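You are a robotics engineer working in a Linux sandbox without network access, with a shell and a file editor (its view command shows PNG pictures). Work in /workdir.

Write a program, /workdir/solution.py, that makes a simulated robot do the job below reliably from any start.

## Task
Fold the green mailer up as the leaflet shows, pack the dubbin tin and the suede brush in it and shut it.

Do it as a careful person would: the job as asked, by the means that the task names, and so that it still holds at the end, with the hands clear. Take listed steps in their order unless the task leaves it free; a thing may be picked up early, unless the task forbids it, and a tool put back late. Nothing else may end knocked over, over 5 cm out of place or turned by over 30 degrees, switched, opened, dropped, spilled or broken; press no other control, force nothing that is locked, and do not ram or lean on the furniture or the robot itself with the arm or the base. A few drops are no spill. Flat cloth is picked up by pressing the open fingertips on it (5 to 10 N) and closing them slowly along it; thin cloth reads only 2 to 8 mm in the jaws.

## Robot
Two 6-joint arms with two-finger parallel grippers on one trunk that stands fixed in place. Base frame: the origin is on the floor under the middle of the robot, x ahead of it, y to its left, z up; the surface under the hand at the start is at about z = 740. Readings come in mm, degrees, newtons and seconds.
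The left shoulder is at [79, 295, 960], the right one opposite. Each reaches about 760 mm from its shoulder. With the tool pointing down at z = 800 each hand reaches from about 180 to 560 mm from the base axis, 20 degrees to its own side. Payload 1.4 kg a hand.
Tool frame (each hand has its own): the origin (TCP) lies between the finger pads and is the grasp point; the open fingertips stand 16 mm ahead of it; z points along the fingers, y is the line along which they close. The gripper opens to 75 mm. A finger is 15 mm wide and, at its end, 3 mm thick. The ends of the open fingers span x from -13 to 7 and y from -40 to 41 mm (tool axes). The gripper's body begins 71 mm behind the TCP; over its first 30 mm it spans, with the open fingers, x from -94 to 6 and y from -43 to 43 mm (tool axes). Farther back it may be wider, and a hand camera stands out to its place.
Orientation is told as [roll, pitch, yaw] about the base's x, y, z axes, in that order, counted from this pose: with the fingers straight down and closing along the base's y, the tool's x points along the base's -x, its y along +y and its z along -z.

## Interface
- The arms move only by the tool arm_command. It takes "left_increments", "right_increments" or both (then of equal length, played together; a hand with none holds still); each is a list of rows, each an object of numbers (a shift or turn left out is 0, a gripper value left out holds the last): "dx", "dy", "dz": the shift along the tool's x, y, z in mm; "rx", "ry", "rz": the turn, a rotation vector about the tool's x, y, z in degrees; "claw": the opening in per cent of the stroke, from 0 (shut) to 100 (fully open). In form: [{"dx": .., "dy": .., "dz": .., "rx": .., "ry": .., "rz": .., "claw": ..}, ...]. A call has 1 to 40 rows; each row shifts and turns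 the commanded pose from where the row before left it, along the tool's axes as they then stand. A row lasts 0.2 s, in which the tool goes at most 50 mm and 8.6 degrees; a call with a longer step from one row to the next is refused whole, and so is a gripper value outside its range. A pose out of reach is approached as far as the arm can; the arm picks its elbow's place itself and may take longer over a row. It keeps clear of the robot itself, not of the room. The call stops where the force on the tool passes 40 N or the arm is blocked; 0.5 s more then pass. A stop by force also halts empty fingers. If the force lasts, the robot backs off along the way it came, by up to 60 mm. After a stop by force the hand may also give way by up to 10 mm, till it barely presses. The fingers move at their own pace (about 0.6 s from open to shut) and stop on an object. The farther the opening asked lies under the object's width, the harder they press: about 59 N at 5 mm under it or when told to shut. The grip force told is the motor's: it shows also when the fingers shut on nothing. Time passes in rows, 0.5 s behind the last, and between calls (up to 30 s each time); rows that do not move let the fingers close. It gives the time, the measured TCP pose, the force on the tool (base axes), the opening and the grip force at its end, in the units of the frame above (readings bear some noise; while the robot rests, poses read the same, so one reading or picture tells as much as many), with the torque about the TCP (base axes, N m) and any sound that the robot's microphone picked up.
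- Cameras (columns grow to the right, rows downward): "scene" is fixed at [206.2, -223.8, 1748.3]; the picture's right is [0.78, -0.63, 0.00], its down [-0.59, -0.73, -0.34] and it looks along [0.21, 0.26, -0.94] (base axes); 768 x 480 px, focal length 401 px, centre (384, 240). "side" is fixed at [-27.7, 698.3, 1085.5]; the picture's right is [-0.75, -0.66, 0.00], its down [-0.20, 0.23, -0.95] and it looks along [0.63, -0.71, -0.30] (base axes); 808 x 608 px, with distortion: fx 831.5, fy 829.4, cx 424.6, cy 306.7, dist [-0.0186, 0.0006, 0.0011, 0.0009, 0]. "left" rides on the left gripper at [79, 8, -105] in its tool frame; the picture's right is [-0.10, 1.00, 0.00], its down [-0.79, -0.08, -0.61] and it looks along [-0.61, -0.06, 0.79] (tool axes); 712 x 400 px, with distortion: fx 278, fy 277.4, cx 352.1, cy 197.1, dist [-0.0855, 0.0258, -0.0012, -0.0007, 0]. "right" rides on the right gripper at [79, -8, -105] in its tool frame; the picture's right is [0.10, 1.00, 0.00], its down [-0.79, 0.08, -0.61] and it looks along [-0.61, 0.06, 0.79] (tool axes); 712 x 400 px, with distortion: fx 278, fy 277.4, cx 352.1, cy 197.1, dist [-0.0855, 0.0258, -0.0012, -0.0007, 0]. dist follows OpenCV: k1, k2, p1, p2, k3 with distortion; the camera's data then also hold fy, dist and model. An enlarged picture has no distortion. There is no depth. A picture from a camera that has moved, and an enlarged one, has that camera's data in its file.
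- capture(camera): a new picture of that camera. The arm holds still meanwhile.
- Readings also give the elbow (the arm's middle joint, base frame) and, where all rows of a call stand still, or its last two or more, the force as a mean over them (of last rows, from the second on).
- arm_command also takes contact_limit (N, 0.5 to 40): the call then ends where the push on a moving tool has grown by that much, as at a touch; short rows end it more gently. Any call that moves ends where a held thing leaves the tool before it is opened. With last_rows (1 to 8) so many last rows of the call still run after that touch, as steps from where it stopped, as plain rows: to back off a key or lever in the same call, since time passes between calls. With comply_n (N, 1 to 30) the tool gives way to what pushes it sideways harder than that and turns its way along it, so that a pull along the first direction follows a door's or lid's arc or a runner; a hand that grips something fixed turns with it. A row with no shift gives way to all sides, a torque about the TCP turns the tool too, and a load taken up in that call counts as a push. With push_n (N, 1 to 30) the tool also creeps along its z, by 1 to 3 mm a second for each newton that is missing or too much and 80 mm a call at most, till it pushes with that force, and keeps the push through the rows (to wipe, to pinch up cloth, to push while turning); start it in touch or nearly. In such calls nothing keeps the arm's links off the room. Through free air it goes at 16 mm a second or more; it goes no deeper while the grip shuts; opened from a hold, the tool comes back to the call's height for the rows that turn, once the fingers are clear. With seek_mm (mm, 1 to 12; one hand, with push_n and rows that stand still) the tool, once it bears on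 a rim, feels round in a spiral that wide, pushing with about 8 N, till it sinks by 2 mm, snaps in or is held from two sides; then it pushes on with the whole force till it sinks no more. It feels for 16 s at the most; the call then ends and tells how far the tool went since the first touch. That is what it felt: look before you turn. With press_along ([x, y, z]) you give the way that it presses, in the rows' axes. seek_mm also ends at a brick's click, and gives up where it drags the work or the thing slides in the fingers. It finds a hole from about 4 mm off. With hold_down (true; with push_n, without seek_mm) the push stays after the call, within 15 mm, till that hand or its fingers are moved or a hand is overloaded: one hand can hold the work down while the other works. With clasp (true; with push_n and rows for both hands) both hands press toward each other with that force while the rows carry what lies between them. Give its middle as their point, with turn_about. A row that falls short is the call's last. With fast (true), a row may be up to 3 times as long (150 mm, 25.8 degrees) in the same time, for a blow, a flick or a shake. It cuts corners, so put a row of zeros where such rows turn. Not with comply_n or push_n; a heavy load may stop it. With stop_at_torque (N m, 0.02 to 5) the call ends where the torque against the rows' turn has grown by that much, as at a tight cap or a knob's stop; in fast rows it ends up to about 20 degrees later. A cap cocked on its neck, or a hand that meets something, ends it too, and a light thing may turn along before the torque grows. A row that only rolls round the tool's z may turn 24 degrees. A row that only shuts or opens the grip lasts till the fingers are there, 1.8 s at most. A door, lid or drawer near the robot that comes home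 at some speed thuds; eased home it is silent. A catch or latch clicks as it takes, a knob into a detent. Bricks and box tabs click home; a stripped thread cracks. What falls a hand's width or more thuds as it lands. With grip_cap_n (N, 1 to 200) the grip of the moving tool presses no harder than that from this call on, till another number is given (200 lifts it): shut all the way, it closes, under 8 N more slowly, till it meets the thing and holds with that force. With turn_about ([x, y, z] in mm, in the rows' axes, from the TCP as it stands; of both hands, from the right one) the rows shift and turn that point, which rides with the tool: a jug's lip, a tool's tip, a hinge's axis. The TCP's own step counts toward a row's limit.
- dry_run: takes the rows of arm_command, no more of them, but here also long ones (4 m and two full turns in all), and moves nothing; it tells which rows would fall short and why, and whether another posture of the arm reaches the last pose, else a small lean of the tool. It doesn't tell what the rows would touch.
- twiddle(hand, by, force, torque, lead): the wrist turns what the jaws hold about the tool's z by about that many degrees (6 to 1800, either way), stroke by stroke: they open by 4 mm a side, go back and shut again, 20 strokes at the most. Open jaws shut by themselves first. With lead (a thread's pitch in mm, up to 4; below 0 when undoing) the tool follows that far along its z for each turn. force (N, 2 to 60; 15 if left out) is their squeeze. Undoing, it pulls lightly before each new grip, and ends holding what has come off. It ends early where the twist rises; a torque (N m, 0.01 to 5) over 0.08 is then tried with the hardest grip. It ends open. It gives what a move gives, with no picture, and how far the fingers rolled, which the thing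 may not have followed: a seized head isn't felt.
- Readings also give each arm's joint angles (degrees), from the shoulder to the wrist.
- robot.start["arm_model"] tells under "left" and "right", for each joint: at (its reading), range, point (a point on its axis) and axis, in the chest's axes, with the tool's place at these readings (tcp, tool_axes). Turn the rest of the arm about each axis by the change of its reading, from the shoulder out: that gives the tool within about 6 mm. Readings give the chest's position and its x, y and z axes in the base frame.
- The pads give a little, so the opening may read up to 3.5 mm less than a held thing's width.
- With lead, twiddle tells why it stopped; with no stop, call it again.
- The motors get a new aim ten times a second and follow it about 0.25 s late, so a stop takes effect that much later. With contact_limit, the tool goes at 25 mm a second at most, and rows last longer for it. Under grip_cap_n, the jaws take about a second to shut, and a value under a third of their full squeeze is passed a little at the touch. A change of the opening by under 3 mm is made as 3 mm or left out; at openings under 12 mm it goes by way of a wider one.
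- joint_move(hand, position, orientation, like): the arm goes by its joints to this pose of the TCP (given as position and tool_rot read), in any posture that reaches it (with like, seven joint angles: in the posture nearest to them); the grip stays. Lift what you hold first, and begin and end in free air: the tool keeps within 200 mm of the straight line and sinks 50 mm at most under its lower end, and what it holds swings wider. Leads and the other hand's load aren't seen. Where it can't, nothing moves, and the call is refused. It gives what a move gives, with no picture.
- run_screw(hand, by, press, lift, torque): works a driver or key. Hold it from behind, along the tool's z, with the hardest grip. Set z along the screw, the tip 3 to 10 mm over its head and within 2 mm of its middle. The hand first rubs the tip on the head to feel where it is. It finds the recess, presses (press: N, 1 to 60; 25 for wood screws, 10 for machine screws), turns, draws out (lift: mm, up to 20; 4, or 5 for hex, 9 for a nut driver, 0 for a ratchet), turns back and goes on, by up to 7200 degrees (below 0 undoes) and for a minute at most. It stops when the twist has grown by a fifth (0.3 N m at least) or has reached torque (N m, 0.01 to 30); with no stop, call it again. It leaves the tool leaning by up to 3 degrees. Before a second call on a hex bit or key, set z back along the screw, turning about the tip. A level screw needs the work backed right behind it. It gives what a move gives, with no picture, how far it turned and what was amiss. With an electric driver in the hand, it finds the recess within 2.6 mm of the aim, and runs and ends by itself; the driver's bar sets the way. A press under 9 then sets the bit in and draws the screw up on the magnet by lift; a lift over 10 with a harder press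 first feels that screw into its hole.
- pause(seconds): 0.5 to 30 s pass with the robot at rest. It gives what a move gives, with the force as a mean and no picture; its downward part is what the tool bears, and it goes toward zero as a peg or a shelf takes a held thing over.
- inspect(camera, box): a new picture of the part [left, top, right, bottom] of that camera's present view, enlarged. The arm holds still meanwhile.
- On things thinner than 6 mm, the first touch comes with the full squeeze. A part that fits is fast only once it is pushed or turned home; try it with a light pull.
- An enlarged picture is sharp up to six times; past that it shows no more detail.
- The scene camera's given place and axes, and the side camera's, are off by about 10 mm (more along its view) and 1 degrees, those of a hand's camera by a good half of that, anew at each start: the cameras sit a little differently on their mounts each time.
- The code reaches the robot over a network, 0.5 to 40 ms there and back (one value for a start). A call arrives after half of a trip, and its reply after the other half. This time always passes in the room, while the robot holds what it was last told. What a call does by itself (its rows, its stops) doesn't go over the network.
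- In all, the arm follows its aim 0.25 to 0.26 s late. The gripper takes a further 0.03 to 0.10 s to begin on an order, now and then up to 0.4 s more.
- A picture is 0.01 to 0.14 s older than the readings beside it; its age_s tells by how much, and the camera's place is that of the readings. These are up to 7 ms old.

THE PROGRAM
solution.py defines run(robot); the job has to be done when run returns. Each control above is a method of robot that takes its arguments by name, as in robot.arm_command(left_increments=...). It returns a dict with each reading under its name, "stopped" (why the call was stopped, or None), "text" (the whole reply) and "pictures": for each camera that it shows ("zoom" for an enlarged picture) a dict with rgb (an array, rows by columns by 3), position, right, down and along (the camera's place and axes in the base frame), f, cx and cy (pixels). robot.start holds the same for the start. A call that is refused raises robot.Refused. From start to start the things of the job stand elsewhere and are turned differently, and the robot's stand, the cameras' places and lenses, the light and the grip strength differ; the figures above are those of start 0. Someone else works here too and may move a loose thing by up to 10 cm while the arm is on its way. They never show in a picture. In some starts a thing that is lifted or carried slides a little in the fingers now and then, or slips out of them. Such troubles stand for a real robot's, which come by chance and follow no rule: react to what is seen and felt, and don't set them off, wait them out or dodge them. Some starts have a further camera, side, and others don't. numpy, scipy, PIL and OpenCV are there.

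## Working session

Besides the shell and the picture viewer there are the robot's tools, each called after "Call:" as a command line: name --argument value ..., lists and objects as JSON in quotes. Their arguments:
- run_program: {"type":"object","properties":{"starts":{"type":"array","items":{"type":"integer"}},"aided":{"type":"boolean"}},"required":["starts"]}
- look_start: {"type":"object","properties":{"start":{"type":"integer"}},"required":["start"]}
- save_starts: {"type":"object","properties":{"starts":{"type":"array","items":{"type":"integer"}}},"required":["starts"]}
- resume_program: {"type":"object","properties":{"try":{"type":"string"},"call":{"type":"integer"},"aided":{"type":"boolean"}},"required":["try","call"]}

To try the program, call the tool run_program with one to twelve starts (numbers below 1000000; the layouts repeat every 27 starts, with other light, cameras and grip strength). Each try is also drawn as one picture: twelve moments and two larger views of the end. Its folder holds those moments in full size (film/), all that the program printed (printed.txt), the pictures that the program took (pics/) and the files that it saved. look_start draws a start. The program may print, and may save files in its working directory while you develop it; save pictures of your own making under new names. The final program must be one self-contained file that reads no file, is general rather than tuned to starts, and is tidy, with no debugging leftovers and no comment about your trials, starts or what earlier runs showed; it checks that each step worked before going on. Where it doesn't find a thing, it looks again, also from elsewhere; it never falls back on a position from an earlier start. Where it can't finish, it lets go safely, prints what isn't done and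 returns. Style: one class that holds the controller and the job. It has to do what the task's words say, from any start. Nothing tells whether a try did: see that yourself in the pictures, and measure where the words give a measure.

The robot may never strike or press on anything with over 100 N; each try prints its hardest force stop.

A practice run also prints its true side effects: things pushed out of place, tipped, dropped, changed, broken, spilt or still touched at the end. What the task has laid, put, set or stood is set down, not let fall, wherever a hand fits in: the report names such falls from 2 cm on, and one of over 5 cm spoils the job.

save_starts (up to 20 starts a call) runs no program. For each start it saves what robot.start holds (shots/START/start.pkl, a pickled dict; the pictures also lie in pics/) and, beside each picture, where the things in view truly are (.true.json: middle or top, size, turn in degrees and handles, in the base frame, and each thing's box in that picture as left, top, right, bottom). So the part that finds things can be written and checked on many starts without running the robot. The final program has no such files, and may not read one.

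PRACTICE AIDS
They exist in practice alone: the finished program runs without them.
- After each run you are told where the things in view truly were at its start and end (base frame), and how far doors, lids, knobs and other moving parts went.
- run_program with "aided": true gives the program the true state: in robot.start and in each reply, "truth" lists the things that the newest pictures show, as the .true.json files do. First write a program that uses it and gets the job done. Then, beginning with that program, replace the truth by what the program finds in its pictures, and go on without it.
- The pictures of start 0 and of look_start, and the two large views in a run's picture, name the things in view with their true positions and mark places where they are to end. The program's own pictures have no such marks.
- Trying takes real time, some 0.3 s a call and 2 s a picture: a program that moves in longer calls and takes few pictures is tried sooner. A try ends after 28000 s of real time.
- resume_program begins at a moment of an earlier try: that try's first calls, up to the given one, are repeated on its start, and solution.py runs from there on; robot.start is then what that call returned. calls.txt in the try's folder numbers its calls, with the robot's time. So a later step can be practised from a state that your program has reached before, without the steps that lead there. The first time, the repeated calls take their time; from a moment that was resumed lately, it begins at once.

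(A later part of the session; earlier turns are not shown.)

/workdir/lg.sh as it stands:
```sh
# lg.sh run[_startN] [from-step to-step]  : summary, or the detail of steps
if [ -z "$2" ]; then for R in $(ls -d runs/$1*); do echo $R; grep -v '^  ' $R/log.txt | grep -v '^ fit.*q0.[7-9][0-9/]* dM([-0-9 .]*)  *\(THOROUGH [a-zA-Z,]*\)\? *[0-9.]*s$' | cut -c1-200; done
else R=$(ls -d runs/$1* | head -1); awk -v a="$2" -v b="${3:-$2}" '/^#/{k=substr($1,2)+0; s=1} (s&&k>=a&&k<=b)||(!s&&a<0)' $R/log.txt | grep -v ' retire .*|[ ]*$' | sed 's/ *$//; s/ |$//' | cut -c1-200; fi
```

Call:
run_program --starts '[0,7,17,3,4,6,11,14,18,19]' --aided true

```text
start 0: the program ran to its end; ended at 1118 s after 622 calls; force stops 0; side effects: none; picture: runs/080_start0/film.png
truly, at the start (base frame, mm): green mailer middle [410.0, 142.0, 741.0], turned -117.0 degrees; dubbin tin middle [665.0, 304.0, 750.0], turned 159.0 degrees; green mailer inside top [414.0, 140.0, 743.0], turned -117.0 degrees; suede brush middle [561.0, -125.0, 752.0], turned 64.0 degrees; green mailer front wall middle [341.0, 178.0, 741.0], turned to 0.0 degrees (shut 90.0, open 0.0); green mailer left front ear middle [392.0, 273.0, 741.0], turned to -0.0 degrees (shut 90.0, open 0.0); boot stud middle [508.0, -500.0, 870.0], turned -90.0 degrees; green mailer left outer wall middle [462.0, 243.0, 741.0], turned to -0.0 degrees (shut 90.0, open 0.0); green mailer right front ear middle [293.0, 81.0, 741.0], turned to -0.0 degrees (shut 90.0, open 0.0); green mailer left wall top middle [475.0, 267.0, 741.0], turned to 0.0 degrees (shut 90.0, open 0.0); scrap tray middle [460.0, -365.0, 752.0], turned -90.0 degrees; green mailer left inner wall middle [487.0, 292.0, 741.0], turned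 to 0.0 degrees (shut 90.0, open 0.0); green mailer right outer wall middle [359.0, 42.0, 741.0], turned to -0.0 degrees (shut 90.0, open 0.0); green mailer back wall middle [480.0, 106.0, 741.0], turned to -0.0 degrees (shut 90.0, open 0.0); worn stud middle [552.0, -500.0, 866.0], turned -90.0 degrees; green mailer left back ear middle [528.0, 203.0, 741.0], turned to 0.0 degrees (shut 90.0, open 0.0)
truly, at the end (base frame, mm): green mailer middle [421.0, 62.0, 741.0], turned -90.0 degrees; dubbin tin middle [665.0, 304.0, 750.0], turned 159.0 degrees; green mailer inside top [425.0, 62.0, 743.0], turned -90.0 degrees; suede brush middle [626.0, -155.0, 752.0], turned 15.0 degrees; boot stud middle [508.0, -500.0, 870.0], turned -90.0 degrees; scrap tray middle [460.0, -365.0, 752.0], turned -90.0 degrees; worn stud middle [552.0, -500.0, 866.0], turned -90.0 degrees; green mailer left inner wall middle [420.0, 230.0, 742.0], turned to 0.0 degrees (shut 90.0, open 0.0); green mailer left wall top middle [420.0, 202.0, 742.0], turned to -0.0 degrees (shut 90.0, open 0.0); green mailer left lid wing middle [499.0, 156.0, 841.0], turned to -0.9 degrees (shut 90.0, open 0.0); green mailer left front ear middle [390.0, 143.0, 765.0], turned to 98.3 degrees (shut 90.0, open 0.0); green mailer left outer wall middle [421.0, 175.0, 742.0], turned to 0.5 degrees (shut 90.0, open 0.0); green mailer left back ear middle [458.0, 152.0, 769.0], turned to 76.1 degrees (shut 90.0, open 0.0); green mailer front wall middle [367.0, 61.0, 766.0], turned to 90.0 degrees (shut 90.0, open 0.0); green mailer tuck flap middle [517.0, 61.0, 910.0], turned to -1.4 degrees (shut 90.0, open 0.0); green mailer right wall top middle [421.0, -57.0, 784.0], turned to 28.6 degrees (shut 90.0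, open 0.0)
truly, parts that move: green mailer front wall turns from 90 (shut) to 0 (open) degrees: 0 at the start, 0 to 152.6 on the way, 90 at the end; green mailer left front ear turns from 90 (shut) to 0 (open) degrees: -0 at the start, -52.4 to 169.8 on the way, 98.3 at the end; green mailer left outer wall turns from 90 (shut) to 0 (open) degrees: -0 at the start, -0 to 3.9 on the way, 0.5 at the end; green mailer right front ear turns from 90 (shut) to 0 (open) degrees: -0 at the start, -52.4 to 157.9 on the way, 92.8 at the end; green mailer left wall top turns from 90 (shut) to 0 (open) degrees: 0 at the start, 0 to 0 on the way, -0 at the end; green mailer left inner wall turns from 90 (shut) to 0 (open) degrees: 0 at the start, 0 to 0 on the way, 0 at the end; green mailer right outer wall turns from 90 (shut) to 0 (open) degrees: -0 at the start, -0.1 to 91.3 on the way, 88.8 at the end; green mailer back wall turns from 90 (shut) to 0 (open) degrees: -0 at the start, -0.7 to 136.7 on the way, 76.1 at the end

start 7: the program ran to its end; ended at 1545 s after 902 calls; force stops 0; side effects: none; picture: runs/080_start7/film.png
truly, at the start (base frame, mm): green mailer middle [534.0, 79.0, 741.0], turned 55.0 degrees; dubbin tin middle [557.0, 266.0, 750.0], turned 29.0 degrees; green mailer inside top [530.0, 82.0, 743.0], turned 55.0 degrees; suede brush middle [499.0, -259.0, 752.0], turned 17.0 degrees; green mailer left inner wall middle [437.0, -58.0, 741.0], turned to 0.0 degrees (shut 90.0, open 0.0); green mailer left wall top middle [453.0, -36.0, 741.0], turned to 0.0 degrees (shut 90.0, open 0.0); green mailer left back ear middle [409.0, 35.0, 741.0], turned to 0.0 degrees (shut 90.0, open 0.0); green mailer left outer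 wall middle [469.0, -13.0, 741.0], turned to -0.0 degrees (shut 90.0, open 0.0); green mailer left lid wing middle [352.0, 91.0, 741.0], turned to 0.0 degrees (shut 90.0, open 0.0); green mailer left front ear middle [535.0, -53.0, 741.0], turned to -0.0 degrees (shut 90.0, open 0.0); green mailer back wall middle [470.0, 124.0, 741.0], turned to -0.0 degrees (shut 90.0, open 0.0); green mailer lid middle [407.0, 168.0, 741.0], turned to -0.0 degrees (shut 90.0, open 0.0); green mailer tuck flap middle [347.0, 210.0, 741.0], turned to -0.0 degrees (shut 90.0, open 0.0); green mailer front wall middle [597.0, 35.0, 741.0], turned to 0.0 degrees (shut 90.0, open 0.0); green mailer right lid wing middle [460.0, 246.0, 741.0], turned to 0.0 degrees (shut 90.0, open 0.0); green mailer right back ear middle [533.0, 212.0, 741.0], turned to 0.0 degrees (shut 90.0, open 0.0)
truly, at the end (base frame, mm): green mailer middle [442.0, -15.0, 741.0], turned 3.0 degrees; dubbin tin middle [410.0, -23.0, 753.0], turned 122.0 degrees; green mailer inside top [442.0, -11.0, 743.0], turned 3.0 degrees; suede brush middle [470.0, -16.0, 755.0], turned 93.0 degrees; scrap tray middle [460.0, -465.0, 752.0], turned -90.0 degrees; boot stud middle [508.0, -600.0, 870.0], turned -90.0 degrees; worn stud middle [552.0, -600.0, 866.0], turned -90.0 degrees; green mailer tuck flap middle [444.0, -52.0, 859.0], turned to 69.9 degrees (shut 90.0, open 0.0); green mailer left front ear middle [359.0, -51.0, 765.0], turned to 89.5 degrees (shut 90.0, open 0.0); green mailer front wall middle [445.0, -69.0, 766.0], turned to 89.5 degrees (shut 90.0, open 0.0); green mailer left lid wing middle [369.0, -15.0, 818.0], turned to 102.0 degrees (shut 90.0, open 0.0); green mailer left wall top middle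 [357.0, -20.0, 791.0], turned to 80.0 degrees (shut 90.0, open 0.0); green mailer left outer wall middle [354.0, -20.0, 766.0], turned to 89.5 degrees (shut 90.0, open 0.0); green mailer left inner wall middle [361.0, -20.0, 768.0], turned to 99.1 degrees (shut 90.0, open 0.0); green mailer back wall middle [439.0, 38.0, 766.0], turned to 90.8 degrees (shut 90.0, open 0.0); green mailer lid middle [441.0, 2.0, 829.0], turned to 41.7 degrees (shut 90.0, open 0.0)
truly, parts that move: green mailer left inner wall turns from 90 (shut) to 0 (open) degrees: 0 at the start, 0 to 111 on the way, 99.1 at the end; green mailer left wall top turns from 90 (shut) to 0 (open) degrees: 0 at the start, -0.1 to 99.1 on the way, 80 at the end; green mailer left back ear turns from 90 (shut) to 0 (open) degrees: 0 at the start, -14.6 to 141.4 on the way, 89.5 at the end; green mailer left outer wall turns from 90 (shut) to 0 (open) degrees: -0 at the start, -0 to 90.6 on the way, 89.5 at the end; green mailer left lid wing turns from 90 (shut) to 0 (open) degrees: 0 at the start, 0 to 172 on the way, 102 at the end; green mailer left front ear turns from 90 (shut) to 0 (open) degrees: -0 at the start, -32.3 to 160.4 on the way, 89.5 at the end; green mailer back wall turns from 90 (shut) to 0 (open) degrees: -0 at the start, -0.4 to 141.5 on the way, 90.8 at the end; green mailer lid turns from 90 (shut) to 0 (open) degrees: -0 at the start, -32.6 to 74.2 on the way, 41.7 at the end

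start 17: the program ran to its end; ended at 187 s after 120 calls; force stops 0; side effects: none; picture: runs/080_start17/film.png
truly, at the start (base frame, mm): green mailer middle [461.0, 112.0, 741.0], turned -84.0 degrees; dubbin tin middle [424.0, 363.0, 750.0], turned 48.0 degrees; green mailer inside top [465.0, 112.0, 743.0], turned -84.0 degrees; suede brush middle [735.0, -163.0, 752.0], turned 153.0 degrees; green mailer left front ear middle [374.0, 212.0, 741.0], turned to -0.0 degrees (shut 90.0, open 0.0); green mailer left outer wall middle [450.0, 225.0, 741.0], turned to -0.0 degrees (shut 90.0, open 0.0); green mailer left wall top middle [447.0, 252.0, 741.0], turned to 0.0 degrees (shut 90.0, open 0.0); green mailer front wall middle [383.0, 104.0, 741.0], turned to 0.0 degrees (shut 90.0, open 0.0); green mailer left inner wall middle [444.0, 279.0, 741.0], turned to 0.0 degrees (shut 90.0, open 0.0); scrap tray middle [510.0, -415.0, 752.0], turned -90.0 degrees; green mailer left back ear middle [526.0, 227.0, 741.0], turned to 0.0 degrees (shut 90.0, open 0.0); green mailer back wall middle [539.0, 120.0, 741.0], turned to -0.0 degrees (shut 90.0, open 0.0); green mailer right front ear middle [395.0, -3.0, 741.0], turned to -0.0 degrees (shut 90.0, open 0.0); green mailer right outer wall middle [472.0, 0.0, 741.0], turned to -0.0 degrees (shut 90.0, open 0.0); green mailer left lid wing middle [606.0, 222.0, 741.0], turned to 0.0 degrees (shut 90.0, open 0.0); green mailer right wall top middle [475.0, -28.0, 741.0], turned to 0.0 degrees (shut 90.0, open 0.0)
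truly, at the end (base frame, mm): green mailer middle [451.0, 30.0, 742.0], turned -71.0 degrees; dubbin tin middle [424.0, 363.0, 750.0], turned 48.0 degrees; green mailer inside top [455.0, 31.0, 743.0], turned -71.0 degrees; suede brush middle [652.0, -266.0, 752.0], turned 156.0 degrees; scrap tray middle [510.0, -415.0, 752.0], turned -90.0 degrees; boot stud middle [558.0, -550.0, 870.0], turned -90.0 degrees; green mailer left inner wall middle [397.0, 189.0, 742.0], turned to 0.0 degrees (shut 90.0, open 0.0); worn stud middle [602.0, -550.0, 866.0], turned -90.0 degrees; green mailer left wall top middle [406.0, 163.0, 742.0], turned to 0.0 degrees (shut 90.0, open 0.0); green mailer left outer wall middle [415.0, 137.0, 742.0], turned to 0.0 degrees (shut 90.0, open 0.0); green mailer left front ear middle [344.0, 108.0, 742.0], turned to 0.0 degrees (shut 90.0, open 0.0); green mailer left back ear middle [489.0, 157.0, 742.0], turned to 0.0 degrees (shut 90.0, open 0.0); green mailer right front ear middle [413.0, -97.0, 742.0], turned to 0.0 degrees (shut 90.0, open 0.0); green mailer right inner wall middle [505.0, -129.0, 742.0], turned to 0.0 degrees (shut 90.0, open 0.0); green mailer right wall top middle [496.0, -104.0, 742.0], turned to -0.0 degrees (shut 90.0, open 0.0); green mailer left lid wing middle [568.0, 169.0, 742.0], turned to 0.0 degrees (shut 90.0, open 0.0)
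truly, parts that move: green mailer left front ear turns from 90 (shut) to 0 (open) degrees: -0 at the start, -0 to -0 on the way, 0 at the end; green mailer left outer wall turns from 90 (shut) to 0 (open) degrees: -0 at the start, -0 to -0 on the way, 0 at the end; green mailer left wall top turns from 90 (shut) to 0 (open) degrees: 0 at the start, 0 to 0 on the way, 0 at the end; green mailer front wall turns from 90 (shut) to 0 (open) degrees: 0 at the start, 0 to 0.1 on the way, 0.1 at the end; green mailer left inner wall turns from 90 (shut) to 0 (open) degrees: 0 at the start, 0 to 0 on the way, 0 at the end; green mailer left back ear turns from 90 (shut) to 0 (open) degrees: 0 at the start, 0 to 0 on the way, 0 at the end; green mailer back wall turns from 90 (shut) to 0 (open) degrees: -0 at the start, -0 to -0 on the way, -0 at the end; green mailer right front ear turns from 90 (shut) to 0 (open) degrees: -0 at the start, -0 to -0 on the way, 0 at the end

start 3: the program ran to its end; ended at 259 s after 182 calls; force stops 0; side effects: none; picture: runs/080_start3/film.png
truly, at the start (base frame, mm): green mailer middle [409.0, -19.0, 741.0], turned -72.0 degrees; dubbin tin middle [561.0, 219.0, 750.0], turned -41.0 degrees; green mailer inside top [413.0, -18.0, 743.0], turned -72.0 degrees; suede brush middle [511.0, -292.0, 752.0], turned 37.0 degrees; boot stud middle [508.0, -600.0, 870.0], turned -90.0 degrees; scrap tray middle [460.0, -465.0, 752.0], turned -90.0 degrees; worn stud middle [552.0, -600.0, 866.0], turned -90.0 degrees; green mailer left inner wall middle [358.0, 141.0, 741.0], turned to 0.0 degrees (shut 90.0, open 0.0); green mailer right front ear middle [369.0, -145.0, 741.0], turned to -0.0 degrees (shut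 90.0, open 0.0); green mailer left wall top middle [366.0, 115.0, 741.0], turned to 0.0 degrees (shut 90.0, open 0.0); green mailer right inner wall middle [460.0, -179.0, 741.0], turned to 0.0 degrees (shut 90.0, open 0.0); green mailer right wall top middle [452.0, -153.0, 741.0], turned to 0.0 degrees (shut 90.0, open 0.0); green mailer left outer wall middle [375.0, 89.0, 741.0], turned to -0.0 degrees (shut 90.0, open 0.0)
truly, at the end (base frame, mm): green mailer middle [395.0, -45.0, 742.0], turned -58.0 degrees; dubbin tin middle [590.0, 236.0, 750.0], turned -26.0 degrees; green mailer inside top [398.0, -43.0, 743.0], turned -58.0 degrees; suede brush middle [531.0, -325.0, 752.0], turned -1.0 degrees; scrap tray middle [460.0, -465.0, 752.0], turned -90.0 degrees; boot stud middle [508.0, -600.0, 870.0], turned -90.0 degrees; worn stud middle [552.0, -600.0, 866.0], turned -90.0 degrees; green mailer right front ear middle [387.0, -177.0, 742.0], turned to 0.0 degrees (shut 90.0, open 0.0); green mailer right inner wall middle [484.0, -187.0, 742.0], turned to 0.0 degrees (shut 90.0, open 0.0); green mailer right wall top middle [470.0, -164.0, 742.0], turned to -0.0 degrees (shut 90.0, open 0.0); green mailer right outer wall middle [455.0, -141.0, 742.0], turned to 0.0 degrees (shut 90.0, open 0.0); green mailer left inner wall middle [306.0, 97.0, 742.0], turned to 0.1 degrees (shut 90.0, open 0.0); green mailer front wall middle [329.0, -86.0, 742.0], turned to -0.0 degrees (shut 90.0, open 0.0); green mailer left wall top middle [320.0, 74.0, 742.0], turned to -0.1 degrees (shut 90.0, open 0.0); green mailer left back ear middle [402.0, 87.0, 742.0], turned to 0.0 degrees (shut 90.0, open 0.0); green mailer left lid wing middle [477.0, 118.0, 742.0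], turned to 0.0 degrees (shut 90.0, open 0.0)
truly, parts that move: green mailer left inner wall turns from 90 (shut) to 0 (open) degrees: 0 at the start, 0 to 0.1 on the way, 0.1 at the end; green mailer right front ear turns from 90 (shut) to 0 (open) degrees: -0 at the start, -0 to -0 on the way, 0 at the end; green mailer left wall top turns from 90 (shut) to 0 (open) degrees: 0 at the start, -0.1 to 0 on the way, -0.1 at the end; green mailer right inner wall turns from 90 (shut) to 0 (open) degrees: 0 at the start, 0 to 0.1 on the way, 0 at the end; green mailer right wall top turns from 90 (shut) to 0 (open) degrees: 0 at the start, 0 to 0 on the way, -0 at the end; green mailer left outer wall turns from 90 (shut) to 0 (open) degrees: -0 at the start, -0 to -0 on the way, 0 at the end; green mailer right outer wall turns from 90 (shut) to 0 (open) degrees: -0 at the start, -0 to -0 on the way, 0 at the end; green mailer front wall turns from 90 (shut) to 0 (open) degrees: 0 at the start, 0 to 0 on the way, -0 at the end

start 4: the program ran to its end; ended at 1235 s after 694 calls; force stops 0; side effects: none; picture: runs/080_start4/film.png
truly, at the start (base frame, mm): green mailer middle [490.0, 136.0, 741.0], turned 170.0 degrees; dubbin tin middle [405.0, 355.0, 750.0], turned -71.0 degrees; green mailer inside top [489.0, 132.0, 743.0], turned 170.0 degrees; suede brush middle [610.0, -246.0, 752.0], turned 65.0 degrees; boot stud middle [508.0, -500.0, 870.0], turned -90.0 degrees; green mailer right inner wall middle [324.0, 164.0, 741.0], turned to 0.0 degrees (shut 90.0, open 0.0); green mailer right wall top middle [351.0, 160.0, 741.0], turned to 0.0 degrees (shut 90.0, open 0.0); scrap tray middle [460.0, -365.0, 752.0], turned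 -90.0 degrees; green mailer right outer wall middle [378.0, 155.0, 741.0], turned to -0.0 degrees (shut 90.0, open 0.0); green mailer right front ear middle [396.0, 230.0, 741.0], turned to -0.0 degrees (shut 90.0, open 0.0); green mailer right back ear middle [370.0, 79.0, 741.0], turned to 0.0 degrees (shut 90.0, open 0.0); worn stud middle [552.0, -500.0, 866.0], turned -90.0 degrees; green mailer right lid wing middle [370.0, -1.0, 741.0], turned to 0.0 degrees (shut 90.0, open 0.0); green mailer front wall middle [503.0, 213.0, 741.0], turned to 0.0 degrees (shut 90.0, open 0.0); green mailer back wall middle [477.0, 59.0, 741.0], turned to -0.0 degrees (shut 90.0, open 0.0); green mailer lid middle [464.0, -16.0, 741.0], turned to -0.0 degrees (shut 90.0, open 0.0)
truly, at the end (base frame, mm): green mailer middle [432.0, 57.0, 741.0], turned -93.0 degrees; dubbin tin middle [405.0, 355.0, 750.0], turned -71.0 degrees; green mailer inside top [436.0, 57.0, 743.0], turned -93.0 degrees; suede brush middle [610.0, -246.0, 752.0], turned 65.0 degrees; boot stud middle [508.0, -500.0, 870.0], turned -90.0 degrees; scrap tray middle [460.0, -365.0, 752.0], turned -90.0 degrees; worn stud middle [552.0, -500.0, 866.0], turned -90.0 degrees; green mailer left inner wall middle [442.0, 225.0, 742.0], turned to -0.0 degrees (shut 90.0, open 0.0); green mailer left wall top middle [440.0, 198.0, 742.0], turned to -0.0 degrees (shut 90.0, open 0.0); green mailer left front ear middle [405.0, 143.0, 766.0], turned to 90.6 degrees (shut 90.0, open 0.0); green mailer left lid wing middle [511.0, 147.0, 842.0], turned to -0.3 degrees (shut 90.0, open 0.0); green mailer left outer wall middle [439.0, 170.0, 742.0], turned to 0.2 degrees (shut 90.0, open 0.0); green mailer left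 back ear middle [472.0, 142.0, 768.0], turned to 83.1 degrees (shut 90.0, open 0.0); green mailer front wall middle [377.0, 60.0, 766.0], turned to 85.9 degrees (shut 90.0, open 0.0); green mailer right wall top middle [425.0, -61.0, 784.0], turned to 42.0 degrees (shut 90.0, open 0.0); green mailer tuck flap middle [523.0, 51.0, 911.0], turned to -4.4 degrees (shut 90.0, open 0.0)
truly, parts that move: green mailer right inner wall turns from 90 (shut) to 0 (open) degrees: 0 at the start, 0 to 123 on the way, 72.6 at the end; green mailer right wall top turns from 90 (shut) to 0 (open) degrees: 0 at the start, 0 to 73.9 on the way, 42 at the end; green mailer right outer wall turns from 90 (shut) to 0 (open) degrees: -0 at the start, -0 to 91.6 on the way, 51.8 at the end; green mailer right front ear turns from 90 (shut) to 0 (open) degrees: -0 at the start, -23.6 to 156.5 on the way, 89.5 at the end; green mailer right back ear turns from 90 (shut) to 0 (open) degrees: 0 at the start, -12 to 142.2 on the way, 83.1 at the end; green mailer right lid wing turns from 90 (shut) to 0 (open) degrees: 0 at the start, -1.2 to 0.2 on the way, -1.2 at the end; green mailer front wall turns from 90 (shut) to 0 (open) degrees: 0 at the start, 0 to 144.5 on the way, 85.9 at the end; green mailer back wall turns from 90 (shut) to 0 (open) degrees: -0 at the start, -0.4 to 140.2 on the way, 81 at the end

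start 6: the program ran to its end; ended at 262 s after 180 calls; force stops 0; side effects: none; picture: runs/080_start6/film.png
truly, at the start (base frame, mm): green mailer middle [378.0, -49.0, 741.0], turned -82.0 degrees; dubbin tin middle [581.0, 160.0, 750.0], turned 137.0 degrees; green mailer inside top [382.0, -48.0, 743.0], turned -82.0 degrees; suede brush middle [308.0, -274.0, 752.0], turned 98.0 degrees; green mailer right front ear middle [317.0, -167.0, 741.0], turned to -0.0 degrees (shut 90.0, open 0.0); green mailer front wall middle [301.0, -60.0, 741.0], turned to 0.0 degrees (shut 90.0, open 0.0); green mailer right outer wall middle [394.0, -161.0, 741.0], turned to -0.0 degrees (shut 90.0, open 0.0); green mailer right wall top middle [398.0, -189.0, 741.0], turned to 0.0 degrees (shut 90.0, open 0.0); green mailer right inner wall middle [401.0, -216.0, 741.0], turned to 0.0 degrees (shut 90.0, open 0.0); green mailer right back ear middle [469.0, -145.0, 741.0], turned to 0.0 degrees (shut 90.0, open 0.0); green mailer back wall middle [456.0, -38.0, 741.0], turned to -0.0 degrees (shut 90.0, open 0.0); green mailer left front ear middle [287.0, 47.0, 741.0], turned to -0.0 degrees (shut 90.0, open 0.0); green mailer left outer wall middle [363.0, 63.0, 741.0], turned to -0.0 degrees (shut 90.0, open 0.0); green mailer right lid wing middle [546.0, -121.0, 741.0], turned to 0.0 degrees (shut 90.0, open 0.0); green mailer left wall top middle [359.0, 91.0, 741.0], turned to 0.0 degrees (shut 90.0, open 0.0); green mailer left back ear middle [439.0, 69.0, 741.0], turned to 0.0 degrees (shut 90.0, open 0.0)
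truly, at the end (base frame, mm): green mailer middle [388.0, -60.0, 742.0], turned -41.0 degrees; dubbin tin middle [609.0, 183.0, 750.0], turned 138.0 degrees; green mailer inside top [391.0, -57.0, 743.0], turned -41.0 degrees; suede brush middle [295.0, -287.0, 752.0], turned 139.0 degrees; scrap tray middle [360.0, -465.0, 752.0], turned -90.0 degrees; boot stud middle [408.0, -600.0, 870.0], turned -90.0 degrees; worn stud middle [452.0, -600.0, 866.0], turned -90.0 degrees; green mailer right front ear middle [420.0, -189.0, 742.0], turned to 0.0 degrees (shut 90.0, open 0.0); green mailer front wall middle [338.0, -119.0, 742.0], turned to 0.0 degrees (shut 90.0, open 0.0); green mailer left lid wing middle [418.0, 120.0, 742.0], turned to 0.0 degrees (shut 90.0, open 0.0); green mailer right inner wall middle [516.0, -170.0, 742.0], turned to 0.2 degrees (shut 90.0, open 0.0); green mailer right wall top middle [495.0, -152.0, 742.0], turned to 0.0 degrees (shut 90.0, open 0.0); green mailer right outer wall middle [474.0, -134.0, 742.0], turned to -0.1 degrees (shut 90.0, open 0.0); green mailer left back ear middle [356.0, 69.0, 742.0], turned to 0.0 degrees (shut 90.0, open 0.0); green mailer left inner wall middle [261.0, 50.0, 742.0], turned to 0.0 degrees (shut 90.0, open 0.0); green mailer left front ear middle [256.0, -48.0, 742.0], turned to 0.0 degrees (shut 90.0, open 0.0)
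truly, parts that move: green mailer right front ear turns from 90 (shut) to 0 (open) degrees: -0 at the start, -0 to -0 on the way, 0 at the end; green mailer front wall turns from 90 (shut) to 0 (open) degrees: 0 at the start, 0 to 0 on the way, 0 at the end; green mailer right outer wall turns from 90 (shut) to 0 (open) degrees: -0 at the start, -0.1 to -0 on the way, -0.1 at the end; green mailer right wall top turns from 90 (shut) to 0 (open) degrees: 0 at the start, 0 to 0 on the way, 0 at the end; green mailer right inner wall turns from 90 (shut) to 0 (open) degrees: 0 at the start, 0 to 0.2 on the way, 0.2 at the end; green mailer right back ear turns from 90 (shut) to 0 (open) degrees: 0 at the start, 0 to 0 on the way, 0 at the end; green mailer back wall turns from 90 (shut) to 0 (open) degrees: -0 at the start, -0 to -0 on the way, -0 at the end; green mailer left front ear turns from 90 (shut) to 0 (open) degrees: -0 at the start, -0 to -0 on the way, 0 at the end

start 11: the program ran to its end; ended at 1221 s after 679 calls; force stops 0; side effects: none; picture: runs/080_start11/film.png
truly, at the start (base frame, mm): green mailer middle [534.0, 54.0, 741.0], turned 115.0 degrees; dubbin tin middle [502.0, 359.0, 750.0], turned 91.0 degrees; green mailer inside top [530.0, 52.0, 743.0], turned 115.0 degrees; suede brush middle [398.0, -181.0, 752.0], turned -105.0 degrees; green mailer right inner wall middle [463.0, 206.0, 741.0], turned to 0.0 degrees (shut 90.0, open 0.0); green mailer right wall top middle [475.0, 181.0, 741.0], turned to 0.0 degrees (shut 90.0, open 0.0); green mailer right back ear middle [419.0, 119.0, 741.0], turned to 0.0 degrees (shut 90.0, open 0.0); green mailer right outer wall middle [487.0, 156.0, 741.0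], turned to -0.0 degrees (shut 90.0, open 0.0); green mailer tuck flap middle [328.0, -42.0, 741.0], turned to -0.0 degrees (shut 90.0, open 0.0); green mailer right lid wing middle [353.0, 74.0, 741.0], turned to 0.0 degrees (shut 90.0, open 0.0); green mailer left lid wing middle [432.0, -98.0, 741.0], turned to 0.0 degrees (shut 90.0, open 0.0); green mailer right front ear middle [558.0, 184.0, 741.0], turned to -0.0 degrees (shut 90.0, open 0.0); green mailer lid middle [394.0, -11.0, 741.0], turned to -0.0 degrees (shut 90.0, open 0.0); green mailer back wall middle [463.0, 21.0, 741.0], turned to -0.0 degrees (shut 90.0, open 0.0); green mailer left back ear middle [510.0, -77.0, 741.0], turned to 0.0 degrees (shut 90.0, open 0.0); green mailer front wall middle [605.0, 86.0, 741.0], turned to 0.0 degrees (shut 90.0, open 0.0)
truly, at the end (base frame, mm): green mailer middle [448.0, 45.0, 741.0], turned -88.0 degrees; dubbin tin middle [502.0, 359.0, 750.0], turned 91.0 degrees; green mailer inside top [452.0, 45.0, 743.0], turned -88.0 degrees; suede brush middle [368.0, -331.0, 752.0], turned 180.0 degrees; boot stud middle [508.0, -550.0, 870.0], turned -90.0 degrees; scrap tray middle [460.0, -415.0, 752.0], turned -90.0 degrees; worn stud middle [552.0, -550.0, 866.0], turned -90.0 degrees; green mailer left inner wall middle [443.0, 213.0, 742.0], turned to 0.1 degrees (shut 90.0, open 0.0); green mailer left wall top middle [444.0, 186.0, 742.0], turned to -0.1 degrees (shut 90.0, open 0.0); green mailer left lid wing middle [500.0, 141.0, 844.0], turned to -0.4 degrees (shut 90.0, open 0.0); green mailer left front ear middle [414.0, 128.0, 766.0], turned to 91.6 degrees (shut 90.0, open 0.0); green mailer left outer wall middle [445.0, 158.0, 742.0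], turned to 0.3 degrees (shut 90.0, open 0.0); green mailer left back ear middle [475.0, 132.0, 764.0], turned to 85.8 degrees (shut 90.0, open 0.0); green mailer tuck flap middle [509.0, 46.0, 915.0], turned to -4.3 degrees (shut 90.0, open 0.0); green mailer front wall middle [393.0, 43.0, 766.0], turned to 86.1 degrees (shut 90.0, open 0.0); green mailer lid middle [503.0, 47.0, 842.0], turned to -4.8 degrees (shut 90.0, open 0.0)
truly, parts that move: green mailer right inner wall turns from 90 (shut) to 0 (open) degrees: 0 at the start, 0 to 109.9 on the way, 103.6 at the end; green mailer right wall top turns from 90 (shut) to 0 (open) degrees: 0 at the start, -0.1 to 81 on the way, 75.3 at the end; green mailer right back ear turns from 90 (shut) to 0 (open) degrees: 0 at the start, -20.3 to 137.4 on the way, 89.5 at the end; green mailer right outer wall turns from 90 (shut) to 0 (open) degrees: -0 at the start, -0 to 90.9 on the way, 89.6 at the end; green mailer tuck flap turns from 90 (shut) to 0 (open) degrees: -0 at the start, -24.9 to 5.3 on the way, -4.3 at the end; green mailer right lid wing turns from 90 (shut) to 0 (open) degrees: 0 at the start, -1.8 to 2.3 on the way, -1.2 at the end; green mailer left lid wing turns from 90 (shut) to 0 (open) degrees: 0 at the start, -0.4 to 0 on the way, -0.4 at the end; green mailer right front ear turns from 90 (shut) to 0 (open) degrees: -0 at the start, -32 to 159.1 on the way, 89.4 at the end

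start 14: the program ran to its end; ended at 1314 s after 749 calls; force stops 0; side effects: none; picture: runs/080_start14/film.png
truly, at the start (base frame, mm): green mailer middle [458.0, -176.0, 741.0], turned 146.0 degrees; dubbin tin middle [502.0, 88.0, 750.0], turned -32.0 degrees; green mailer inside top [456.0, -180.0, 743.0], turned 146.0 degrees; suede brush middle [588.0, -410.0, 752.0], turned -96.0 degrees; green mailer tuck flap middle [331.0, -365.0, 741.0], turned to -0.0 degrees (shut 90.0, open 0.0); scrap tray middle [460.0, -565.0, 752.0], turned -90.0 degrees; green mailer lid middle [372.0, -305.0, 741.0], turned to -0.0 degrees (shut 90.0, open 0.0); green mailer right lid wing middle [292.0, -253.0, 741.0], turned to 0.0 degrees (shut 90.0, open 0.0); boot stud middle [508.0, -700.0, 870.0], turned -90.0 degrees; green mailer left lid wing middle [449.0, -358.0, 741.0], turned to 0.0 degrees (shut 90.0, open 0.0); worn stud middle [552.0, -700.0, 866.0], turned -90.0 degrees; green mailer back wall middle [414.0, -241.0, 741.0], turned to -0.0 degrees (shut 90.0, open 0.0); green mailer right back ear middle [325.0, -180.0, 741.0], turned to 0.0 degrees (shut 90.0, open 0.0)
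truly, at the end (base frame, mm): green mailer middle [450.0, 3.0, 741.0], turned 1.0 degrees; dubbin tin middle [416.0, -4.0, 753.0], turned 84.0 degrees; green mailer inside top [450.0, 7.0, 743.0], turned 1.0 degrees; suede brush middle [473.0, 0.0, 755.0], turned 90.0 degrees; scrap tray middle [460.0, -565.0, 752.0], turned -90.0 degrees; boot stud middle [508.0, -700.0, 870.0], turned -90.0 degrees; worn stud middle [552.0, -700.0, 866.0], turned -90.0 degrees; green mailer tuck flap middle [452.0, -47.0, 789.0], turned to 97.7 degrees (shut 90.0, open 0.0); green mailer back wall middle [449.0, 56.0, 766.0], turned to 90.1 degrees (shut 90.0, open 0.0); green mailer left back ear middle [364.0, 31.0, 765.0], turned to 89.5 degrees (shut 90.0, open 0.0); green mailer left front ear middle [366.0, -30.0, 765.0], turned to 89.5 degrees (shut 90.0, open 0.0); green mailer front wall middle [451.0, -51.0, 766.0], turned to 89.6 degrees (shut 90.0, open 0.0); green mailer left wall top middle [365.0, 1.0, 791.0], turned to 80.9 degrees (shut 90.0, open 0.0); green mailer left lid wing middle [377.0, -1.0, 784.0], turned to 102.0 degrees (shut 90.0, open 0.0)
truly, parts that move: green mailer tuck flap turns from 90 (shut) to 0 (open) degrees: -0 at the start, -17.3 to 118.5 on the way, 97.7 at the end; green mailer lid turns from 90 (shut) to 0 (open) degrees: -0 at the start, -42.1 to 79.3 on the way, 79 at the end; green mailer right lid wing turns from 90 (shut) to 0 (open) degrees: 0 at the start, 0 to 172 on the way, 101.9 at the end; green mailer left lid wing turns from 90 (shut) to 0 (open) degrees: 0 at the start, -1.6 to 172 on the way, 102 at the end; green mailer back wall turns from 90 (shut) to 0 (open) degrees: -0 at the start, -0.6 to 141.8 on the way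, 90.1 at the end; green mailer right back ear turns from 90 (shut) to 0 (open) degrees: 0 at the start, -16 to 144.2 on the way, 89.5 at the end; green mailer left back ear turns from 90 (shut) to 0 (open) degrees: 0 at the start, -16 to 153.4 on the way, 89.5 at the end; green mailer right outer wall turns from 90 (shut) to 0 (open) degrees: -0 at the start, -0 to 90.6 on the way, 89.5 at the end

start 18: the program ran to its end; ended at 296 s after 204 calls; force stops 0; side effects: none; picture: runs/080_start18/film.png
truly, at the start (base frame, mm): green mailer middle [408.0, 117.0, 741.0], turned 176.0 degrees; dubbin tin middle [359.0, 303.0, 750.0], turned 141.0 degrees; green mailer inside top [407.0, 113.0, 743.0], turned 176.0 degrees; suede brush middle [345.0, -264.0, 752.0], turned 162.0 degrees; green mailer right front ear middle [305.0, 201.0, 741.0], turned to -0.0 degrees (shut 90.0, open 0.0); green mailer front wall middle [413.0, 195.0, 741.0], turned to 0.0 degrees (shut 90.0, open 0.0); green mailer right outer wall middle [295.0, 125.0, 741.0], turned to -0.0 degrees (shut 90.0, open 0.0); green mailer right wall top middle [267.0, 126.0, 741.0], turned to 0.0 degrees (shut 90.0, open 0.0); green mailer right inner wall middle [240.0, 128.0, 741.0], turned to 0.0 degrees (shut 90.0, open 0.0); green mailer right back ear middle [295.0, 48.0, 741.0], turned to 0.0 degrees (shut 90.0, open 0.0); green mailer right lid wing middle [303.0, -32.0, 741.0], turned to 0.0 degrees (shut 90.0, open 0.0); green mailer back wall middle [403.0, 39.0, 741.0], turned to -0.0 degrees (shut 90.0, open 0.0); green mailer left front ear middle [520.0, 187.0, 741.0], turned to -0.0 degrees (shut 90.0, open 0.0); green mailer left outer wall middle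 [520.0, 110.0, 741.0], turned to -0.0 degrees (shut 90.0, open 0.0); green mailer tuck flap middle [393.0, -109.0, 741.0], turned to -0.0 degrees (shut 90.0, open 0.0); green mailer lid middle [398.0, -37.0, 741.0], turned to -0.0 degrees (shut 90.0, open 0.0)
truly, at the end (base frame, mm): green mailer middle [368.0, 12.0, 742.0], turned 170.0 degrees; dubbin tin middle [359.0, 334.0, 750.0], turned 142.0 degrees; green mailer inside top [367.0, 8.0, 743.0], turned 170.0 degrees; suede brush middle [274.0, -347.0, 752.0], turned 119.0 degrees; scrap tray middle [360.0, -465.0, 752.0], turned -90.0 degrees; boot stud middle [408.0, -600.0, 870.0], turned -90.0 degrees; worn stud middle [452.0, -600.0, 866.0], turned -90.0 degrees; green mailer tuck flap middle [328.0, -205.0, 782.0], turned to 0.9 degrees (shut 90.0, open 0.0); green mailer lid middle [340.0, -138.0, 758.0], turned to 19.4 degrees (shut 90.0, open 0.0); green mailer left lid wing middle [433.0, -156.0, 759.0], turned to 0.0 degrees (shut 90.0, open 0.0); green mailer right lid wing middle [247.0, -122.0, 759.0], turned to 0.0 degrees (shut 90.0, open 0.0); green mailer right front ear middle [276.0, 107.0, 742.0], turned to 0.0 degrees (shut 90.0, open 0.0); green mailer front wall middle [382.0, 88.0, 742.0], turned to 0.2 degrees (shut 90.0, open 0.0); green mailer back wall middle [354.0, -65.0, 742.0], turned to -0.7 degrees (shut 90.0, open 0.0); green mailer left back ear middle [460.0, -83.0, 742.0], turned to 0.0 degrees (shut 90.0, open 0.0); green mailer right back ear middle [248.0, -44.0, 742.0], turned to 0.0 degrees (shut 90.0, open 0.0)
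truly, parts that move: green mailer right front ear turns from 90 (shut) to 0 (open) degrees: -0 at the start, -0 to -0 on the way, 0 at the end; green mailer front wall turns from 90 (shut) to 0 (open) degrees: 0 at the start, 0 to 0.2 on the way, 0.2 at the end; green mailer right outer wall turns from 90 (shut) to 0 (open) degrees: -0 at the start, -0 to -0 on the way, 0 at the end; green mailer right wall top turns from 90 (shut) to 0 (open) degrees: 0 at the start, 0 to 0 on the way, -0 at the end; green mailer right inner wall turns from 90 (shut) to 0 (open) degrees: 0 at the start, 0 to 0 on the way, -0 at the end; green mailer right back ear turns from 90 (shut) to 0 (open) degrees: 0 at the start, 0 to 0 on the way, 0 at the end; green mailer right lid wing turns from 90 (shut) to 0 (open) degrees: 0 at the start, 0 to 0 on the way, 0 at the end; green mailer back wall turns from 90 (shut) to 0 (open) degrees: -0 at the start, -0.7 to 6.4 on the way, -0.7 at the end

start 19: the program ran to its end; ended at 1371 s after 783 calls; force stops 0; side effects: none; picture: runs/080_start19/film.png
truly, at the start (base frame, mm): green mailer middle [471.0, -83.0, 741.0], turned -62.0 degrees; dubbin tin middle [547.0, 172.0, 750.0], turned 180.0 degrees; green mailer inside top [474.0, -81.0, 743.0], turned -62.0 degrees; suede brush middle [557.0, -362.0, 752.0], turned 46.0 degrees; scrap tray middle [410.0, -565.0, 752.0], turned -90.0 degrees; green mailer right front ear middle [453.0, -214.0, 741.0], turned to -0.0 degrees (shut 90.0, open 0.0)
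truly, at the end (base frame, mm): green mailer middle [442.0, 6.0, 741.0], turned 3.0 degrees; dubbin tin middle [414.0, -10.0, 753.0], turned -90.0 degrees; green mailer inside top [442.0, 10.0, 743.0], turned 3.0 degrees; suede brush middle [476.0, 4.0, 755.0], turned 91.0 degrees; scrap tray middle [410.0, -565.0, 752.0], turned -90.0 degrees; boot stud middle [458.0, -700.0, 870.0], turned -90.0 degrees; worn stud middle [502.0, -700.0, 866.0], turned -90.0 degrees; green mailer tuck flap middle [445.0, -43.0, 789.0], turned to 97.2 degrees (shut 90.0, open 0.0); green mailer back wall middle [439.0, 60.0, 766.0], turned to 89.8 degrees (shut 90.0, open 0.0); green mailer left front ear middle [359.0, -29.0, 765.0], turned to 89.5 degrees (shut 90.0, open 0.0); green mailer front wall middle [445.0, -48.0, 766.0], turned to 89.5 degrees (shut 90.0, open 0.0); green mailer left back ear middle [355.0, 31.0, 765.0], turned to 89.5 degrees (shut 90.0, open 0.0); green mailer left wall top middle [357.0, 1.0, 791.0], turned to 81.3 degrees (shut 90.0, open 0.0); green mailer left lid wing middle [369.0, 0.0, 784.0], turned to 102.4 degrees (shut 90.0, open 0.0); green mailer left outer wall middle [354.0, 1.0, 766.0], turned to 89.5 degrees (shut 90.0, open 0.0); green mailer left inner wall middle [361.0, 1.0, 768.0], turned to 97.8 degrees (shut 90.0, open 0.0)
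truly, parts that move: green mailer right front ear turns from 90 (shut) to 0 (open) degrees: -0 at the start, -32.2 to 163.1 on the way, 89.5 at the end; green mailer right inner wall turns from 90 (shut) to 0 (open) degrees: 0 at the start, 0 to 111 on the way, 99.7 at the end; green mailer front wall turns from 90 (shut) to 0 (open) degrees: 0 at the start, 0 to 147.6 on the way, 89.5 at the end; green mailer right wall top turns from 90 (shut) to 0 (open) degrees: 0 at the start, 0 to 90.6 on the way, 79.4 at the end; green mailer right outer wall turns from 90 (shut) to 0 (open) degrees: -0 at the start, -0 to 91.3 on the way, 89.5 at the end; green mailer right back ear turns from 90 (shut) to 0 (open) degrees: 0 at the start, -12.3 to 140.5 on the way, 89.5 at the end; green mailer left front ear turns from 90 (shut) to 0 (open) degrees: -0 at the start, -32.2 to 162 on the way, 89.5 at the end; green mailer left inner wall turns from 90 (shut) to 0 (open) degrees: 0 at the start, 0 to 106.8 on the way, 97.8 at the end
```

```bash
cd /workdir; for s in 3 6 17 18; do sh lg.sh 080_start$s/ 2>/dev/null | cut -c1-170; done | head -5; for s in 3 6 17 18; do echo "== $s"; grep -v '^ ' runs/080_start$s/log.txt | cut -c1-150; done
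```

```text
runs/080_start3/calls.txt
runs/080_start3/f1.pkl
runs/080_start3/f10.pkl
runs/080_start3/f11.pkl
runs/080_start3/f12.pkl
== 3
BEARINGS edge 296.0 end 376.0 hub [420. -18.] desk [445. -18.] berth [420   0   0] mount [10.7 -1.5 -5.4] [-8.8  1.  -1.6] err [-2.7 -3.2  5.6 -1.5  4
#0 t23.4 [M=409,-19,-72] -> set the tin aside
#1 t48.0 [M=409,-19,-72] -> set the brush aside
#2 t74.6 [M=409,-19,-72] -> turn the blank through its last 90 degrees
#3 t102.0 [M=390,-46,-60] -> turn the blank through its last 90 degrees
#4 t123.2 [M=390,-46,-60] -> turn the blank through its last 90 degrees
#5 t144.9 [M=393,-46,-59] -> turn the blank through its last 60 degrees
#6 t166.6 [M=393,-46,-59] -> turn the blank through its last 60 degrees
#7 t188.4 [M=393,-46,-59] -> turn the blank through its last 60 degrees
#8 t210.0 [M=393,-46,-59] -> turn the blank through its last 60 degrees
#9 t232.1 [M=395,-45,-58] -> turn the blank through its last 60 degrees
#10 t257.9 [M=395,-45,-58] -> turn the blank through its last 60 degrees
!! Not done: could not turn the blank through its last 60 degrees (5 tries were not enough); the steps after that are left undone.
END t258 calls 182 wall 193
== 6
BEARINGS edge 196.0 end 380.0 hub [420. -16.] desk [445. -16.] berth [420   0   0] mount [-5.9  2.8  8.5] [ 2.4  4.3 -1.1] err [ 0.8 -0.5 -1.6 -0.4  1
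#0 t23.5 [M=378,-49,-82] -> set the tin aside
#1 t48.2 [M=378,-49,-82] -> set the brush aside
!! set the brush aside: the right hand fell short
#2 t75.4 [M=378,-49,-82] -> turn the blank through its last 90 degrees
#3 t99.9 [M=315,-124,-41] -> set the brush aside
!! set the brush aside: the right hand fell short
#4 t110.6 [M=315,-124,-41] -> set the brush aside
!! set the brush aside: the right hand fell short
#5 t123.8 [M=315,-124,-41] -> slide the blank to where it can be turned
#6 t145.0 [M=376,-63,-47] -> turn the blank through its last 60 degrees
#7 t167.2 [M=383,-63,-44] -> turn the blank through its last 60 degrees
#8 t189.8 [M=383,-63,-44] -> turn the blank through its last 60 degrees
#9 t212.7 [M=384,-62,-43] -> turn the blank through its last 60 degrees
#10 t238.3 [M=387,-61,-42] -> turn the blank through its last 60 degrees
#11 t261.2 [M=388,-60,-41] -> turn the blank through its last 60 degrees
!! Not done: could not turn the blank through its last 60 degrees (5 tries were not enough); the steps after that are left undone.
END t261 calls 180 wall 197
== 17
BEARINGS edge 348.0 end 440.0 hub [448.  26.] desk [445.  26.] berth [448.   0.   0.] mount [-0.3 -0.6  3.4] [-2.4 -1.3 -2.8] err [ 1.8  5.2 -0.3  4.3
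#0 t23.1 [M=461,112,-84] -> set the brush aside
#1 t45.5 [M=461,112,-84] -> slide the blank to where it can be turned
#2 t67.2 [M=422,30,-82] -> turn the blank through its last 90 degrees
#3 t91.6 [M=451,30,-72] -> turn the blank through its last 90 degrees
#4 t114.9 [M=451,30,-71] -> turn the blank through its last 90 degrees
#5 t138.7 [M=451,30,-71] -> turn the blank through its last 90 degrees
#6 t162.4 [M=451,30,-71] -> turn the blank through its last 90 degrees
#7 t185.9 [M=451,30,-71] -> turn the blank through its last 90 degrees
!! Not done: could not turn the blank through its last 90 degrees (5 tries were not enough); the steps after that are left undone.
END t186 calls 120 wall 139
== 18
BEARINGS edge 200.0 end 376.0 hub [353. -22.] desk [445. -22.] berth [353.   0. 180.] mount [-2.4 -3.1  6. ] [-1.2 -3.9  5.5] err [ 0.6 -0.1  0.6 -0.3
#0 t24.1 [M=408,117,176] -> set the tin aside
#1 t48.9 [M=408,117,176] -> set the brush aside
#2 t73.6 [M=408,117,176] -> slide the blank between the hands
#3 t96.5 [M=381,21,169] -> slide the blank between the hands
#4 t119.5 [M=367,4,171] -> lift the tuck flap
#5 t168.3 [lid=19 M=367,4,171] -> break the walls' creases
!! break the walls' creases: the right hand fell short
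#6 t192.3 [lid=19 M=367,6,170] -> break the walls' creases
!! break the walls' creases: the right hand fell short
#7 t215.5 [lid=19 M=367,7,170] -> break the walls' creases
!! break the walls' creases: the right hand fell short
#8 t238.9 [lid=19 M=367,8,170] -> break the walls' creases
!! break the walls' creases: the right hand fell short
#9 t267.9 [lid=19 M=368,9,170] -> break the walls' creases
!! break the walls' creases: the right hand fell short
#10 t295.3 [lid=19 M=368,12,170] -> break the walls' creases
!! Not done: could not break the walls' creases (5 tries were not enough); the steps after that are left undone.
END t295 calls 204 wall 241
```

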